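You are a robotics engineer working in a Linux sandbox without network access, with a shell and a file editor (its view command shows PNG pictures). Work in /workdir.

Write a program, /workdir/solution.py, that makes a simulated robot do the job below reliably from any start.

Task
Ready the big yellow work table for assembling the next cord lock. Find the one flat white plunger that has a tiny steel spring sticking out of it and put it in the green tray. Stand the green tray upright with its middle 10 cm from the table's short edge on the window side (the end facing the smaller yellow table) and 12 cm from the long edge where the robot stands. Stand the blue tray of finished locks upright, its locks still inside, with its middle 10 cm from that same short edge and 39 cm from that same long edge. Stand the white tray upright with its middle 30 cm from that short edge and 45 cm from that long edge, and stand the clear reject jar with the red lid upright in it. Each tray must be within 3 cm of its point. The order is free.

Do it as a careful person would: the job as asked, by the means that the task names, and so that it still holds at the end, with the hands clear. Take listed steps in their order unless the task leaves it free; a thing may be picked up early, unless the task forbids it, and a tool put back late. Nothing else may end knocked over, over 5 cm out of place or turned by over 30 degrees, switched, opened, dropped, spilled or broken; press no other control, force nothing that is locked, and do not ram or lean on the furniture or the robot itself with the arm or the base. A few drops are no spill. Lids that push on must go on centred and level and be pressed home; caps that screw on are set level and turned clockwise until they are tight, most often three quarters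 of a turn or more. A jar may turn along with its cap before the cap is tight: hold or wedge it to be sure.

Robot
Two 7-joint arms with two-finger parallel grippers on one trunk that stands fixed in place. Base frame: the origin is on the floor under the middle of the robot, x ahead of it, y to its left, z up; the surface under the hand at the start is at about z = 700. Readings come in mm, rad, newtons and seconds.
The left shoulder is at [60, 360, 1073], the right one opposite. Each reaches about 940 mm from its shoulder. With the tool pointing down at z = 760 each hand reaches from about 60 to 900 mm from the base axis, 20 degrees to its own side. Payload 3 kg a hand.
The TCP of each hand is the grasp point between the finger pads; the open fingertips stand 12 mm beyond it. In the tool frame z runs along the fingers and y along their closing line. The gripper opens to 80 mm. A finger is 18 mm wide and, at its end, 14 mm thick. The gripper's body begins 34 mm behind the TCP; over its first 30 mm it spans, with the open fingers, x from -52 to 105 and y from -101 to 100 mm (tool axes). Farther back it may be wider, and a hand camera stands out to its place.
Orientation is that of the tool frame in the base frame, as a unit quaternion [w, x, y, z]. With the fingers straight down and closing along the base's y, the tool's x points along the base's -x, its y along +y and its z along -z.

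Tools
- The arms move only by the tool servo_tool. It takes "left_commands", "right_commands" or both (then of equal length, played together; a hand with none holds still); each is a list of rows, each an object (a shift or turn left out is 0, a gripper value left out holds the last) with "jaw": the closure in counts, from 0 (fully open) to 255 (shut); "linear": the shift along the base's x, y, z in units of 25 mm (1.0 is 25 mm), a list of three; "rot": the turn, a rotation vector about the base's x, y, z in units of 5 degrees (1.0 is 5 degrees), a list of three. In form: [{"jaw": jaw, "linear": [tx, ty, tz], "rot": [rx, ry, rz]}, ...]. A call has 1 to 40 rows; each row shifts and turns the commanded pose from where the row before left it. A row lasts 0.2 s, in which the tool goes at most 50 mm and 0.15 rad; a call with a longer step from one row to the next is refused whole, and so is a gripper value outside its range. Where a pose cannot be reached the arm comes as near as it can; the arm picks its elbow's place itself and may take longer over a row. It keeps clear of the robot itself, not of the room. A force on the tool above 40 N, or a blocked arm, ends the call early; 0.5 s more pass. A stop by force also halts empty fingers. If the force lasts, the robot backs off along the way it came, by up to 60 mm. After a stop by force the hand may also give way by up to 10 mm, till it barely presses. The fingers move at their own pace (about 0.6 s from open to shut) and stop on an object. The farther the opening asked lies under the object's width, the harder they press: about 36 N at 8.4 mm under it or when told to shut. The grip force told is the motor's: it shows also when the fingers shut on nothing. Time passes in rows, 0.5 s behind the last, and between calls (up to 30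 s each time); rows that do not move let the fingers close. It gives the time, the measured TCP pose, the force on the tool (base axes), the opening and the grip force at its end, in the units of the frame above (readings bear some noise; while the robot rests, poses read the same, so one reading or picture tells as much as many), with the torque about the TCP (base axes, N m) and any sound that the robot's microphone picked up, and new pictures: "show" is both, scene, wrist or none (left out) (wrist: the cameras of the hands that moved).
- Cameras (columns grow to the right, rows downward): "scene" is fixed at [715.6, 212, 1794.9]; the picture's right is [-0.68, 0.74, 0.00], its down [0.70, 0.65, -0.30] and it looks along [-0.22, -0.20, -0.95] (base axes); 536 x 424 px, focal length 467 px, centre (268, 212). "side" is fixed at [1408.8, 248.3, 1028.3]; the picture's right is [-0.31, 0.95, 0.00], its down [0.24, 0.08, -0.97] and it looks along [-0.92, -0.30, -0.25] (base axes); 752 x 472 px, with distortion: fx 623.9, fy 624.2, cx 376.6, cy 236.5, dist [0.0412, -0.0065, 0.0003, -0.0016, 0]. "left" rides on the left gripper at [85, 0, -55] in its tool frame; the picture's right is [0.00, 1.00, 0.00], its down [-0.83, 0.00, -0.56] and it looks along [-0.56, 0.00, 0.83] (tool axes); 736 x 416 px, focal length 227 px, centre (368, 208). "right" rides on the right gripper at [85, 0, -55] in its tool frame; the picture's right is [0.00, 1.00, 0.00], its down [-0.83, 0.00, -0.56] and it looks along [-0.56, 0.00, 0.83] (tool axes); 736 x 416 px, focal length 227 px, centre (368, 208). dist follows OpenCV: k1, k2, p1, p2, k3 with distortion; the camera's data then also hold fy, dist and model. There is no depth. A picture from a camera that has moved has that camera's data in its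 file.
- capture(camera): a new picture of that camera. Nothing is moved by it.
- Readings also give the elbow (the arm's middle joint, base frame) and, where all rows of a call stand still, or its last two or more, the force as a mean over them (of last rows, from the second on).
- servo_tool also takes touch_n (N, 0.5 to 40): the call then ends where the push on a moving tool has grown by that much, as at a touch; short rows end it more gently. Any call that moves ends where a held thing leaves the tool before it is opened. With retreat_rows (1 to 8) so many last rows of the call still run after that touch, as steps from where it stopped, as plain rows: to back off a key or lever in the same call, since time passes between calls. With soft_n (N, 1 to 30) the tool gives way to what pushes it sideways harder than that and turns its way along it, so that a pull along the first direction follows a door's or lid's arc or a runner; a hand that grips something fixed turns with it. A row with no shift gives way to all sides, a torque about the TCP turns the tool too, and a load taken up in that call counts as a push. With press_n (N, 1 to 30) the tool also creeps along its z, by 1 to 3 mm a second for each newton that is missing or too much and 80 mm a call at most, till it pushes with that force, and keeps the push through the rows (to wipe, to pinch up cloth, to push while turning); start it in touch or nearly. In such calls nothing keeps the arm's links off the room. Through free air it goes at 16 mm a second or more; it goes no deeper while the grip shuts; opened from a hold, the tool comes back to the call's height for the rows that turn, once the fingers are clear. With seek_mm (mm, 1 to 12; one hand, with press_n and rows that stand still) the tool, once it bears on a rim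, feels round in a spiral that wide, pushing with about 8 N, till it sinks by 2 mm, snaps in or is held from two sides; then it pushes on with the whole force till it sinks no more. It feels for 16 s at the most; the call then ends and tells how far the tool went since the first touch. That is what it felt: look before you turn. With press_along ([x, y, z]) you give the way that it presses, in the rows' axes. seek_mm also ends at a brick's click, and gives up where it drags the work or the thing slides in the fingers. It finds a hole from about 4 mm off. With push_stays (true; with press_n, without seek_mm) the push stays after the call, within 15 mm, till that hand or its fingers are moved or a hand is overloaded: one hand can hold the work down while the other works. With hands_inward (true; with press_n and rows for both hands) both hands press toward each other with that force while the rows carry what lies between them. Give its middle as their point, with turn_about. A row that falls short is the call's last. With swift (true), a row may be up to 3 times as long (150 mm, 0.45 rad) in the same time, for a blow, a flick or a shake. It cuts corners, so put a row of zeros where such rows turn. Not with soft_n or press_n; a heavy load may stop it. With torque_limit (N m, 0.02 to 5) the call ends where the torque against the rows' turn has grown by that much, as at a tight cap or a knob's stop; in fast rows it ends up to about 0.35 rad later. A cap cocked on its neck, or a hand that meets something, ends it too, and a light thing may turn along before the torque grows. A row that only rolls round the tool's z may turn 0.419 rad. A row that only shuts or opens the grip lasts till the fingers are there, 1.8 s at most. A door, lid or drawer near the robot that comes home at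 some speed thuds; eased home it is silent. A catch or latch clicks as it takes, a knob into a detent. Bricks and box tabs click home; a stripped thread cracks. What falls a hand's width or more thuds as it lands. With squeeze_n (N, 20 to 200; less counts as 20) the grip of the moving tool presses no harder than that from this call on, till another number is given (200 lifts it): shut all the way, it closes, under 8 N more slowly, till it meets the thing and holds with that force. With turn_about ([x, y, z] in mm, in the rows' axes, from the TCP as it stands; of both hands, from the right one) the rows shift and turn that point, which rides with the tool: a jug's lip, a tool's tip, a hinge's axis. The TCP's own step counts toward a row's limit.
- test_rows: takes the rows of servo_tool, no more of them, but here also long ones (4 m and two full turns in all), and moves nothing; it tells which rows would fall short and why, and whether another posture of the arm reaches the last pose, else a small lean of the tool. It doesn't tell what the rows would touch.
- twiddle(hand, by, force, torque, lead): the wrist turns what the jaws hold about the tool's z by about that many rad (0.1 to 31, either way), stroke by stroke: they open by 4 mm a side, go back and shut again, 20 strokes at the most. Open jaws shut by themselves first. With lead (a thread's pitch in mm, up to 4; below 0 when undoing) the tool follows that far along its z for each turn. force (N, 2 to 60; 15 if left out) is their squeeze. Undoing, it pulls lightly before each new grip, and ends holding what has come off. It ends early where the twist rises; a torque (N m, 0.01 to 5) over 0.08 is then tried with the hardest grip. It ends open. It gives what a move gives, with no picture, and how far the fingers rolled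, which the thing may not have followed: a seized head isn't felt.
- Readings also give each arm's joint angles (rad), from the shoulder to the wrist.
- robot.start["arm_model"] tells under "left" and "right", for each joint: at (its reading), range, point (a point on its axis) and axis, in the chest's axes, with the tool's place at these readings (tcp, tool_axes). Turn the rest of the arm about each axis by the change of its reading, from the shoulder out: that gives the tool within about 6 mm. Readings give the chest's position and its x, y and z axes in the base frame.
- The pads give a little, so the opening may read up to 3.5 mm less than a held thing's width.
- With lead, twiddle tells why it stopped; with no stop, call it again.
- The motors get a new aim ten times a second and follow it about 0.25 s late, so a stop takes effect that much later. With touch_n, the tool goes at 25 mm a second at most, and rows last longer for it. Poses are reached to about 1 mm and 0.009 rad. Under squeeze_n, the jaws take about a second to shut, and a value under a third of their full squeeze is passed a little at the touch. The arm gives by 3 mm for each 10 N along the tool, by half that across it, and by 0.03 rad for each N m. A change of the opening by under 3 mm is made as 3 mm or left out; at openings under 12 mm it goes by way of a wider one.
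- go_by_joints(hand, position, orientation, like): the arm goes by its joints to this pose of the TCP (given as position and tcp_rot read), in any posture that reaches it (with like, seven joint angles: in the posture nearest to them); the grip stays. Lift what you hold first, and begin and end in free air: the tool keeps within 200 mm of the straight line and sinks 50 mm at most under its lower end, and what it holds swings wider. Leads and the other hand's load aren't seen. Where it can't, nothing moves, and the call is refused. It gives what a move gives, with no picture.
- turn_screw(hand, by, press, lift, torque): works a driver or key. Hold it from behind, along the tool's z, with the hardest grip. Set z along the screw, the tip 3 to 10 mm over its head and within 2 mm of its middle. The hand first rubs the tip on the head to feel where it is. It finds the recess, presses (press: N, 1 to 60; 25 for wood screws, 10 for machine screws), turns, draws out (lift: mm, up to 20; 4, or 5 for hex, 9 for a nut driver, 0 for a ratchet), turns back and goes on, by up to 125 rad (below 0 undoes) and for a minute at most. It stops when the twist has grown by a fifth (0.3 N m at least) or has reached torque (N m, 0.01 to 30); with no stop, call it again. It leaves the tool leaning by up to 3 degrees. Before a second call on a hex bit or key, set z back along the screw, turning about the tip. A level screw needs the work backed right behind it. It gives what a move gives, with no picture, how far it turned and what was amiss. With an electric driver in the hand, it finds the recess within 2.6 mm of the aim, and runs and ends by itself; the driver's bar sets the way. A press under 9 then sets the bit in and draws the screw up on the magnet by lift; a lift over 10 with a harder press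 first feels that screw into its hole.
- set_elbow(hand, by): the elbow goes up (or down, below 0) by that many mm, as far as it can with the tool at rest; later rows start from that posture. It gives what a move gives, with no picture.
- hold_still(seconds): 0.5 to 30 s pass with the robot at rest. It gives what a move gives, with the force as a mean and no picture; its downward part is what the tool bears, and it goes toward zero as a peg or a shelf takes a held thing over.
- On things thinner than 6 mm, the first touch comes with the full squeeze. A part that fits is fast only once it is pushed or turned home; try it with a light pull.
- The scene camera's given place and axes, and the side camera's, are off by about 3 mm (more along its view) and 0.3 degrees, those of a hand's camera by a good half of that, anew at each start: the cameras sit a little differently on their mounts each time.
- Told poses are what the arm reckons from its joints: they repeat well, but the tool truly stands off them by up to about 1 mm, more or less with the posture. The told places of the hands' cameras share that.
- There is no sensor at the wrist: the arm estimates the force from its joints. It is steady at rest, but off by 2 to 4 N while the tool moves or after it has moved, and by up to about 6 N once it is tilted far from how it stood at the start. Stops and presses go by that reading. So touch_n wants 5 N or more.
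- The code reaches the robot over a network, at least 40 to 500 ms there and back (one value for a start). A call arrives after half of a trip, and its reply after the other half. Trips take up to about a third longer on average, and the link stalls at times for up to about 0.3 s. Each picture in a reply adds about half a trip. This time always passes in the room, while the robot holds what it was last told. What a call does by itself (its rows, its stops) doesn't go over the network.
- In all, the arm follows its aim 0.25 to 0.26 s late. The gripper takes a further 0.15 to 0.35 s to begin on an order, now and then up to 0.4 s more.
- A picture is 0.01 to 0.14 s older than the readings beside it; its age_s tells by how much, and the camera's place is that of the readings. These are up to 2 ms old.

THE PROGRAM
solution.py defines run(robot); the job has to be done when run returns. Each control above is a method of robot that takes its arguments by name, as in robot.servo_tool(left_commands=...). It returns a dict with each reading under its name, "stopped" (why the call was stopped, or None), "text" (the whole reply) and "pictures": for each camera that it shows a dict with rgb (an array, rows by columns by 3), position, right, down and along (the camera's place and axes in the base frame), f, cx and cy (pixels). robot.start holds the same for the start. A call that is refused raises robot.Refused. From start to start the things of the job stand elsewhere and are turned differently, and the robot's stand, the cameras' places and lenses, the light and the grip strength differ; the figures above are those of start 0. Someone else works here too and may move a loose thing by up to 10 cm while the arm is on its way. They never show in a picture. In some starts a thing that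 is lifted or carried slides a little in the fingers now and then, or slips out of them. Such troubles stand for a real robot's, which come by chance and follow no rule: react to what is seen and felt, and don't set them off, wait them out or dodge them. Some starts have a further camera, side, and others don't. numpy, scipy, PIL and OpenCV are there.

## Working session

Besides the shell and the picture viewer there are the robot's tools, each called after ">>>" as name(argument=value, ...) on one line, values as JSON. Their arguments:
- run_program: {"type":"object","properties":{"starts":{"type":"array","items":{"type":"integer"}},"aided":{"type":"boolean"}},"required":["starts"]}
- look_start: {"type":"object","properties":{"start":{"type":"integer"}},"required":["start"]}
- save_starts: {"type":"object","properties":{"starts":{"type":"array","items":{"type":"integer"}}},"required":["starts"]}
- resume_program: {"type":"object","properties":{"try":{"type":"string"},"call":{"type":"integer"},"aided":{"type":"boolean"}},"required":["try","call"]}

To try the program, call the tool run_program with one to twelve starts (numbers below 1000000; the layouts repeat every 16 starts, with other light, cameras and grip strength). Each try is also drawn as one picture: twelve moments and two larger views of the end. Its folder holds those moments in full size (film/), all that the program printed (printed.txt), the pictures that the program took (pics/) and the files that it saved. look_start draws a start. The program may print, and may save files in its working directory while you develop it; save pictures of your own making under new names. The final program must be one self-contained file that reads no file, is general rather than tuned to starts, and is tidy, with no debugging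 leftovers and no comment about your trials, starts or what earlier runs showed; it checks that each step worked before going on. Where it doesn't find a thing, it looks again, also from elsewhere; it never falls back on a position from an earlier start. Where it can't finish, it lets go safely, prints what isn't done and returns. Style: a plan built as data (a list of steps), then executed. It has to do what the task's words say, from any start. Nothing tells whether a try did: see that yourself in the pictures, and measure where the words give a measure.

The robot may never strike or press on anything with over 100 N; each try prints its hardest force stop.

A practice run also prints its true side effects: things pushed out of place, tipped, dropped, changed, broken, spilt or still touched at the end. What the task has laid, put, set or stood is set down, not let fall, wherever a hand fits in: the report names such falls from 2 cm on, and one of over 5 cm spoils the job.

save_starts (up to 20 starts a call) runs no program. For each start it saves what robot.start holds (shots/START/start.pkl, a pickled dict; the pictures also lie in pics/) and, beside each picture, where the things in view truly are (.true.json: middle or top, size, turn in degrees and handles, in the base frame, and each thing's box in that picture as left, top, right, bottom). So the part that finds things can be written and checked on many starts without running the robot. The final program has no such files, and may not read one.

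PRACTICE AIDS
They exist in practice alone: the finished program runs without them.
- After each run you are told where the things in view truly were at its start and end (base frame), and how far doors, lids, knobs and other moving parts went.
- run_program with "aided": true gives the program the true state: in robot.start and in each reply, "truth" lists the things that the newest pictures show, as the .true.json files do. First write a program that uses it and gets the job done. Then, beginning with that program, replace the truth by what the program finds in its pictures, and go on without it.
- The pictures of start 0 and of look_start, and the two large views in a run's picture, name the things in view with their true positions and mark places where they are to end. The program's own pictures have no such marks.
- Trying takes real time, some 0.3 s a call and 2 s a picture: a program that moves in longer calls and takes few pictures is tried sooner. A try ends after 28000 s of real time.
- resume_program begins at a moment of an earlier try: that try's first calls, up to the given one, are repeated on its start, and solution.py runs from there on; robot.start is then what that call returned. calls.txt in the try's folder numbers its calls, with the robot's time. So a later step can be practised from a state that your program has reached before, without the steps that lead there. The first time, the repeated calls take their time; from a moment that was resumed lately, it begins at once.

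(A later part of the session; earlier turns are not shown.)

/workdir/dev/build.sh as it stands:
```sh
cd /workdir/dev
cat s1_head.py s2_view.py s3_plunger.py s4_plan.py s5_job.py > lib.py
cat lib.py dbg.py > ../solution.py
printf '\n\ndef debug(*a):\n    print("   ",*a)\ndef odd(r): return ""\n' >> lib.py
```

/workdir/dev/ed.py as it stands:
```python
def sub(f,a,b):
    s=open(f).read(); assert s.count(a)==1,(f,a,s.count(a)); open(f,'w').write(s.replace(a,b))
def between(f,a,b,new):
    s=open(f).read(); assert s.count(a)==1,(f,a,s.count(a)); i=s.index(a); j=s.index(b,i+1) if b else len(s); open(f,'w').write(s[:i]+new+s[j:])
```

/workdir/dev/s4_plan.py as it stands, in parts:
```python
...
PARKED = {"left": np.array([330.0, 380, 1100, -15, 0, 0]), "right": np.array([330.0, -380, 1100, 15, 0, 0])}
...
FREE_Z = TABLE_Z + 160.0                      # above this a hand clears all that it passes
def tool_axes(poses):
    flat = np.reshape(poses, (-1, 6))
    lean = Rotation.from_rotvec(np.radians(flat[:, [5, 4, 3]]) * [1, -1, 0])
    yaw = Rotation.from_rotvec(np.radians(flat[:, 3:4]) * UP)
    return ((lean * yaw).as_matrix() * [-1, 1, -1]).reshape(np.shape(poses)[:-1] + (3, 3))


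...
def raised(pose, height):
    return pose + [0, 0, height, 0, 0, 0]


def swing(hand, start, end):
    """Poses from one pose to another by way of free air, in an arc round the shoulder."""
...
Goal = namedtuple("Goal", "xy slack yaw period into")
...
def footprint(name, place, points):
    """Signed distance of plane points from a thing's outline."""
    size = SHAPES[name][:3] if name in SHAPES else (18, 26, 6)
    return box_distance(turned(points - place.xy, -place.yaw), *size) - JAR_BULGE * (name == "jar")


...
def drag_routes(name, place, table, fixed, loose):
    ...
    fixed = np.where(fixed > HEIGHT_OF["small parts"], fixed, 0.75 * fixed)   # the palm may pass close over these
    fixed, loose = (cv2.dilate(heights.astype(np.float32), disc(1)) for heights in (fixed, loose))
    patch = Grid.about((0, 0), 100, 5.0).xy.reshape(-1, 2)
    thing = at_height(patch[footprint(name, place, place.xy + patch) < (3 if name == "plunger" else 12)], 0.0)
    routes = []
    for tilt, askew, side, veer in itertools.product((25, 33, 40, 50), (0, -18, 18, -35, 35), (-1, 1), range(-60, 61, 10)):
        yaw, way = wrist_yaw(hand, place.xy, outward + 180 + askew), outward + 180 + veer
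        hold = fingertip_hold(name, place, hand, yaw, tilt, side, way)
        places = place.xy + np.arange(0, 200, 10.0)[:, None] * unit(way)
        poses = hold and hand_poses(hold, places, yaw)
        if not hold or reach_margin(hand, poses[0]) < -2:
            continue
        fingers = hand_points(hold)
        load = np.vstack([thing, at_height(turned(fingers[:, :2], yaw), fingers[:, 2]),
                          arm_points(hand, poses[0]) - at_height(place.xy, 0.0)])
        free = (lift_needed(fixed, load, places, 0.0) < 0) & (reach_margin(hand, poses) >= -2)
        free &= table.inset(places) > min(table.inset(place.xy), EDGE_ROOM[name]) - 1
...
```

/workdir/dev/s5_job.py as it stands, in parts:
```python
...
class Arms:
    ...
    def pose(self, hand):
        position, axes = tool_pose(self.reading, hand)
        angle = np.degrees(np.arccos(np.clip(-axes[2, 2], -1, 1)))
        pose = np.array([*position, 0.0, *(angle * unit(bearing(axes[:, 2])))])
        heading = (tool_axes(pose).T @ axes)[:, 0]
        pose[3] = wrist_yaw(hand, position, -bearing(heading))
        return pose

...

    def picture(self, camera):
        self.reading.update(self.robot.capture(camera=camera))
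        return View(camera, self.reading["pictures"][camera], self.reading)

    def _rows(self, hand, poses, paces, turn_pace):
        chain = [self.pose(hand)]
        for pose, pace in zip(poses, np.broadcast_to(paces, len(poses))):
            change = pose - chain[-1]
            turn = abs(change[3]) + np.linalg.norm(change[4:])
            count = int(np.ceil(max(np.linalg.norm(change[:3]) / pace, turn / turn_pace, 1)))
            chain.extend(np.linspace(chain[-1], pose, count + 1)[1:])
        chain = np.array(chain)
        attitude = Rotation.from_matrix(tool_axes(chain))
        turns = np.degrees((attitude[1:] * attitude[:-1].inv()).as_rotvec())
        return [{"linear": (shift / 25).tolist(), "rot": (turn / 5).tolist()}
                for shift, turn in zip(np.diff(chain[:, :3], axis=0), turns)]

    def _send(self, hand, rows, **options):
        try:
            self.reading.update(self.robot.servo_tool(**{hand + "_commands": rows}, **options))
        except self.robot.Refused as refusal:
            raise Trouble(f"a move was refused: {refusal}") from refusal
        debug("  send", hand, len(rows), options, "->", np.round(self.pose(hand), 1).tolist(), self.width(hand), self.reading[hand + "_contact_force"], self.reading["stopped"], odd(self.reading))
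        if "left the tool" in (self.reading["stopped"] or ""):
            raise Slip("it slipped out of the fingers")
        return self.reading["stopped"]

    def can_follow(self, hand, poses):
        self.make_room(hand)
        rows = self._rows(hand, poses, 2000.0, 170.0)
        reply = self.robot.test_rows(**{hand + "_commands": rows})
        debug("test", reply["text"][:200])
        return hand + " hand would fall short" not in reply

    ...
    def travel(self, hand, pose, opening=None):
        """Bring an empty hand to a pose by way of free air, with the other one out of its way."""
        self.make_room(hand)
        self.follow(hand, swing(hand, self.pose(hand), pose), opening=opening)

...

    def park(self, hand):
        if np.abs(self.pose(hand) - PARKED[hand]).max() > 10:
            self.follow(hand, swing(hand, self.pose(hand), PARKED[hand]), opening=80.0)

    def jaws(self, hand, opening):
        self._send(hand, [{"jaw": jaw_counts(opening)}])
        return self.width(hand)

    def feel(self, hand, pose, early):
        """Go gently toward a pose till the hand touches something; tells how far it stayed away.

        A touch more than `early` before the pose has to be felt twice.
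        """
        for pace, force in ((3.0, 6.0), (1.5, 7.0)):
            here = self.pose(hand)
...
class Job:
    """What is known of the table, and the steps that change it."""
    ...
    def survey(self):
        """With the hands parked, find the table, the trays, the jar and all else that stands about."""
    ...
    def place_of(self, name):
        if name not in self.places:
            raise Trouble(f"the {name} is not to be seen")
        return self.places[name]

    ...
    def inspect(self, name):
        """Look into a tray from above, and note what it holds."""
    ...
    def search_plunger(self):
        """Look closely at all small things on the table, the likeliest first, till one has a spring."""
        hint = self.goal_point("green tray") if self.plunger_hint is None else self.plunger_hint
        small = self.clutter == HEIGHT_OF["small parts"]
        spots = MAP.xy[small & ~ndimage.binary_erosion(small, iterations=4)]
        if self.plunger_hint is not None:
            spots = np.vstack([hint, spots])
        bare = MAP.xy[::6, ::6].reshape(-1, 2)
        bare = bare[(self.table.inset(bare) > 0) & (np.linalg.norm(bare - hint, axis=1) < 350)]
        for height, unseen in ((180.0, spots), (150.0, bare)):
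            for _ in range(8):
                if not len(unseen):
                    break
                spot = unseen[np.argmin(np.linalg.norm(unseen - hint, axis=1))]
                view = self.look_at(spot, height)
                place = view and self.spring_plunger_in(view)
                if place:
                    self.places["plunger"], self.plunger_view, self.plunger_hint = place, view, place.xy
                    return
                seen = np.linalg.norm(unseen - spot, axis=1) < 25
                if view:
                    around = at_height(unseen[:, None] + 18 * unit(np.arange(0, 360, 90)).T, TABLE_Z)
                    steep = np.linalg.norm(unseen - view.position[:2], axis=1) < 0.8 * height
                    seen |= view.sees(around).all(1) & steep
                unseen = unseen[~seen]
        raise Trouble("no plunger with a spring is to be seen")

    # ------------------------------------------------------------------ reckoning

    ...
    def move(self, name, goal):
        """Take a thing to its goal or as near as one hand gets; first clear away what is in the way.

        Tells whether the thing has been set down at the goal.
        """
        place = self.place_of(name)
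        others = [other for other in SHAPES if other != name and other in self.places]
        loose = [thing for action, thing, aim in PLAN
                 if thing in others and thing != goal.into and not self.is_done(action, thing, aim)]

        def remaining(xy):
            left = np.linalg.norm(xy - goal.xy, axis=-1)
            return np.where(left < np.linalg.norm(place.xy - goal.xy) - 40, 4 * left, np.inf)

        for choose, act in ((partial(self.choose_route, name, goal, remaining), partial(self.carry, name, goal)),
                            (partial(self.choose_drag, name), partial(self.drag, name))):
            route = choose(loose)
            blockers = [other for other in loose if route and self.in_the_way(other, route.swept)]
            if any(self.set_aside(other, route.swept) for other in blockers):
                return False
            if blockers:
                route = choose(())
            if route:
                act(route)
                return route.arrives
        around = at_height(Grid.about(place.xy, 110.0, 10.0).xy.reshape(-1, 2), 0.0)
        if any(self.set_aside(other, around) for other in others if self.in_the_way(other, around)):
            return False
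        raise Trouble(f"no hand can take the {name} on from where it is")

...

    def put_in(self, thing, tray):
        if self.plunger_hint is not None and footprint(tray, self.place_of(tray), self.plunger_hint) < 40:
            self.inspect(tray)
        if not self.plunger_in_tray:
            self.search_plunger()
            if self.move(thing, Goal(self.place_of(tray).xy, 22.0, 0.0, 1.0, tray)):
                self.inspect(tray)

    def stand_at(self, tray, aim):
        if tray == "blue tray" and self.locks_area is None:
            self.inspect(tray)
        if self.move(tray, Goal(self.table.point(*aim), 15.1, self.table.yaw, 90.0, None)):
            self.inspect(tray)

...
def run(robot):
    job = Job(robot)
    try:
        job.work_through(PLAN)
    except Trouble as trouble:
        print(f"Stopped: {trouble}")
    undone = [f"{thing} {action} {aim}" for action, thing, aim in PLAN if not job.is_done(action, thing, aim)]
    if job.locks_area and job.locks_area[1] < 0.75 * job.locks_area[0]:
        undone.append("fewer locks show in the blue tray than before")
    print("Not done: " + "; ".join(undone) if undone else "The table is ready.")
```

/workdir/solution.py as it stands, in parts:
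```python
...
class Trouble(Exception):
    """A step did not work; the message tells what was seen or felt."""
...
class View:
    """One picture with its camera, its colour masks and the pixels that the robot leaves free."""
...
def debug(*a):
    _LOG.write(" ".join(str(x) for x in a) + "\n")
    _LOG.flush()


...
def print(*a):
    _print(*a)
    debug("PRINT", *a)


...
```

```bash
cd /workdir/dev; cat > e24.py <<'E'
from ed import *
sub('s4_plan.py','np.arange(0, 200, 10.0)','np.arange(0, 131, 10.0)')
between('s5_job.py','    def park(self, hand):','    def jaws(','''    def park(self, hand):
        """Bring a hand to its resting pose; an arm that is stuck in its posture goes there by its joints."""
        if np.abs(self.pose(hand) - PARKED[hand]).max() < 10:
            return
        try:
            self.follow(hand, swing(hand, self.pose(hand), PARKED[hand]), opening=80.0)
        except Trouble:
            here = self.pose(hand)
            self.follow(hand, [raised(here, max(FREE_Z + 50 - here[2], 0))], 15.0)
            x, y, z, w = Rotation.from_matrix(tool_axes(PARKED[hand])).as_quat()
            self._call("go_by_joints", hand=hand, position=PARKED[hand][:3].tolist(), orientation=[w, x, y, z],
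                       like=self.robot.start[hand + "_joint angles"])

''')
between('s5_job.py','    def picture(self, camera):','    def _rows(','''    def picture(self, camera):
        self._call("capture", camera=camera)
        return View(camera, self.reading["pictures"][camera], self.reading)

    def _call(self, control, **arguments):
        try:
            reply = getattr(self.robot, control)(**arguments)
        except self.robot.Refused as refusal:
            raise Trouble(f"{control} was refused: {refusal}") from refusal
        self.reading.update(reply)
        return reply

''')
between('s5_job.py','''        try:
            self.reading.update(self.robot.servo_tool''','        debug("  send"','''        self._call("servo_tool", **{hand + "_commands": rows}, **options)
''')
sub('s5_job.py','reply = self.robot.test_rows(**{hand + "_commands": rows})','reply = self._call("test_rows", **{hand + "_commands": rows})')
between('s5_job.py','    def put_in(self','    def stand_at(','''    def put_in(self, thing, tray):
        if self.plunger_hint is not None and footprint(tray, self.place_of(tray), self.plunger_hint) < 40:
            self.inspect(tray)
        if self.plunger_in_tray:
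            return
        if not self.search_plunger():
            self.inspect(tray)
            if not self.plunger_in_tray:
                raise Trouble("no plunger with a spring is to be seen")
        elif self.move(thing, Goal(self.place_of(tray).xy, 22.0, 0.0, 1.0, tray)):
            self.inspect(tray)

''')
sub('s5_job.py','''view, place.xy
                    return
''','''view, place.xy
                    return True
''')
sub('s5_job.py','''        raise Trouble("no plunger with a spring is to be seen")

    # ---''','''        return False

    # ---''')
sub('s5_job.py','till one has a spring."""','till one has a spring; or False."""')
sub('s5_job.py','''    undone = [f"{thing}''','''    if job.table and job.table.front[1] > 0 and job.table.front[0][0] > 0:
        print("The robot stands at the table's back; the trays' points are measured from its front edge.")
    undone = [f"{thing}''')
E
python3 e24.py && sh build.sh && cat > x4.py <<'E'


def run(robot):
    job = Job(robot); job.survey(); A = job.arms
    print(job.table.front)
    A.travel("right", np.array([700., -300, 850, 190, 20, 0]))
    orig = A.follow; n = [0]
    def follow(*a, **k):
        n[0] += 1
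        if n[0] == 1: raise Trouble("x")
        return orig(*a, **k)
    A.follow = follow
    A.park("right"); print(A.pose("right"), A.reading["right_joint angles"], A.reading["text"][:600])
    A.travel("right", np.array([700., -300, 850, 0, 0, 0])); print(A.pose("right"))
    print(list(A._call("test_rows", right_commands=[{"linear": [30, 0, 0]}]).keys()))
E
cat ../solution.py x4.py > ../s.tmp; mv ../s.tmp ../solution.py
```

```text
(no output)
```

>>> run_program(starts=[1])

```text
start 1: the program ran to its end; ended at 31 s after 10 calls; force stops 0; side effects: none; picture: runs/019_start1/film.png
truly, at the start (base frame, mm): cord lock plunger with a spring on it middle [247.0, 16.0, 702.0], turned 39.0 degrees; pass tray top [655.0, 142.0, 704.0], turned -90.0 degrees; green parts tray middle [655.0, 142.0, 717.0], turned -90.0 degrees; assembly spot top [310.0, 150.0, 700.0], turned -90.0 degrees; blue parts tray middle [578.0, -145.0, 717.0], turned -73.0 degrees; yellow work table top [650.0, -70.0, 700.0], turned -90.0 degrees; white parts tray middle [814.0, -103.0, 715.0], turned 131.0 degrees; reject jar middle [640.0, -323.0, 744.0], turned -56.0 degrees; reject tray top [814.0, -103.0, 704.0], turned 131.0 degrees; jar lid middle [640.0, -323.0, 784.0], turned -56.0 degrees; cord lock button middle [560.0, -189.0, 708.0], slid to -0.0 (shut 0.0, open 3.0); finished cord lock middle [566.0, -187.0, 708.0], turned 108.0 degrees; cord lock button middle [562.0, -155.0, 708.0], slid to -0.0 (shut 0.0, open 3.0); finished cord lock middle [559.0, -150.0, 708.0], turned -146.0 degrees; cord lock button middle [602.0, -174.0, 708.0], slid to -0.0 (shut 0.0, open 3.0); finished cord lock middle [607.0, -177.0, 708.0], turned 61.0 degrees
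truly, at the end (base frame, mm): cord lock plunger with a spring on it middle [247.0, 16.0, 702.0], turned 39.0 degrees; pass tray top [655.0, 142.0, 704.0], turned -90.0 degrees; green parts tray middle [655.0, 142.0, 717.0], turned -90.0 degrees; assembly spot top [310.0, 150.0, 700.0], turned -90.0 degrees; blue parts tray middle [578.0, -145.0, 717.0], turned -73.0 degrees; yellow work table top [650.0, -70.0, 700.0], turned -90.0 degrees; white parts tray middle [814.0, -103.0, 715.0], turned 131.0 degrees; reject jar middle [640.0, -323.0, 744.0], turned -56.0 degrees; reject tray top [814.0, -103.0, 704.0], turned 131.0 degrees; jar lid middle [640.0, -323.0, 784.0], turned -56.0 degrees; kitchen scale tare button middle [666.0, -455.0, 719.0], slid to -0.0 (shut 0.0, open 2.0); finished cord lock middle [607.0, -177.0, 708.0], turned 61.0 degrees; cord lock button middle [602.0, -174.0, 708.0], slid to -0.0 (shut 0.0, open 3.0); finished cord lock middle [566.0, -187.0, 708.0], turned 108.0 degrees; finished cord lock middle [600.0, -140.0, 708.0], turned -58.0 degrees; cord lock button middle [605.0, -136.0, 708.0], slid to -0.0 (shut 0.0, open 3.0)
truly, parts that move: cord lock button slides from 0 (shut) to 3 (open) mm: -0 at the start, -0 to -0 on the way, -0 at the end; kitchen scale tare button slides from 0 (shut) to 2 (open) mm: -0 at the start, -0 to -0 on the way, -0 at the end
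(array([-0.99999391, -0.00349065]), np.float64(-220.0288847284491), 1197.0)
[ 3.29800000e+02 -3.80400000e+02  1.09980000e+03  1.50605067e+01
 -9.86234316e-02 -1.28669175e-01] [-0.044, -0.953, -0.024, 2.775, -0.023, 1.319, -0.316] time: 26.6
left_position: [329.9, 379.8, 1100.1]
left_tcp_rot: [-0.001, 0.132, 0.991, -0.001]
left_contact_force: [1.8, 0.1, -0.8]
left_moment: [-0.08, 0.27, -0.03]
left_width: 80.1
left_finger_force: 0.0
left_joint angles: [0.044, -0.956, -0.096, 2.775, -0.08, 1.323, -0.258]
left_elbow: [-150.3, 376.9, 1321.9]
right_position: [329.8, -380.4, 1099.8]
right_tcp_rot: [-0.001, -0.131, 0.991, -0.001]
right_contact_force: [0.4, -0.1, 0.2]
right_moment: [0.11, 0.11, 0.04]
right_width: 80.1
right_finger_force: 0.1
right_joint angles: [-0.044, -0.953, -0.024, 2.775, -0.023, 1.319, -0.316]
right_elbow:
[ 6.99900000e+02 -2.99500000e+02  8.49900000e+02  1.14591521e-01
  0.00000000e+00  0.00000000e+00]
['stopped', 'text', 'right hand would fall short', 'pictures']
```

```bash
cd /workdir/dev; python3 - <<'E'
from ed import *
sub('s5_job.py','if job.table and job.table.front[1] > 0 and job.table.front[0][0] > 0:','if job.table and job.table.front[1] > 0:')
E
sh build.sh; cp ../solution.py good_v3.py
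```

```text
(no output)
```

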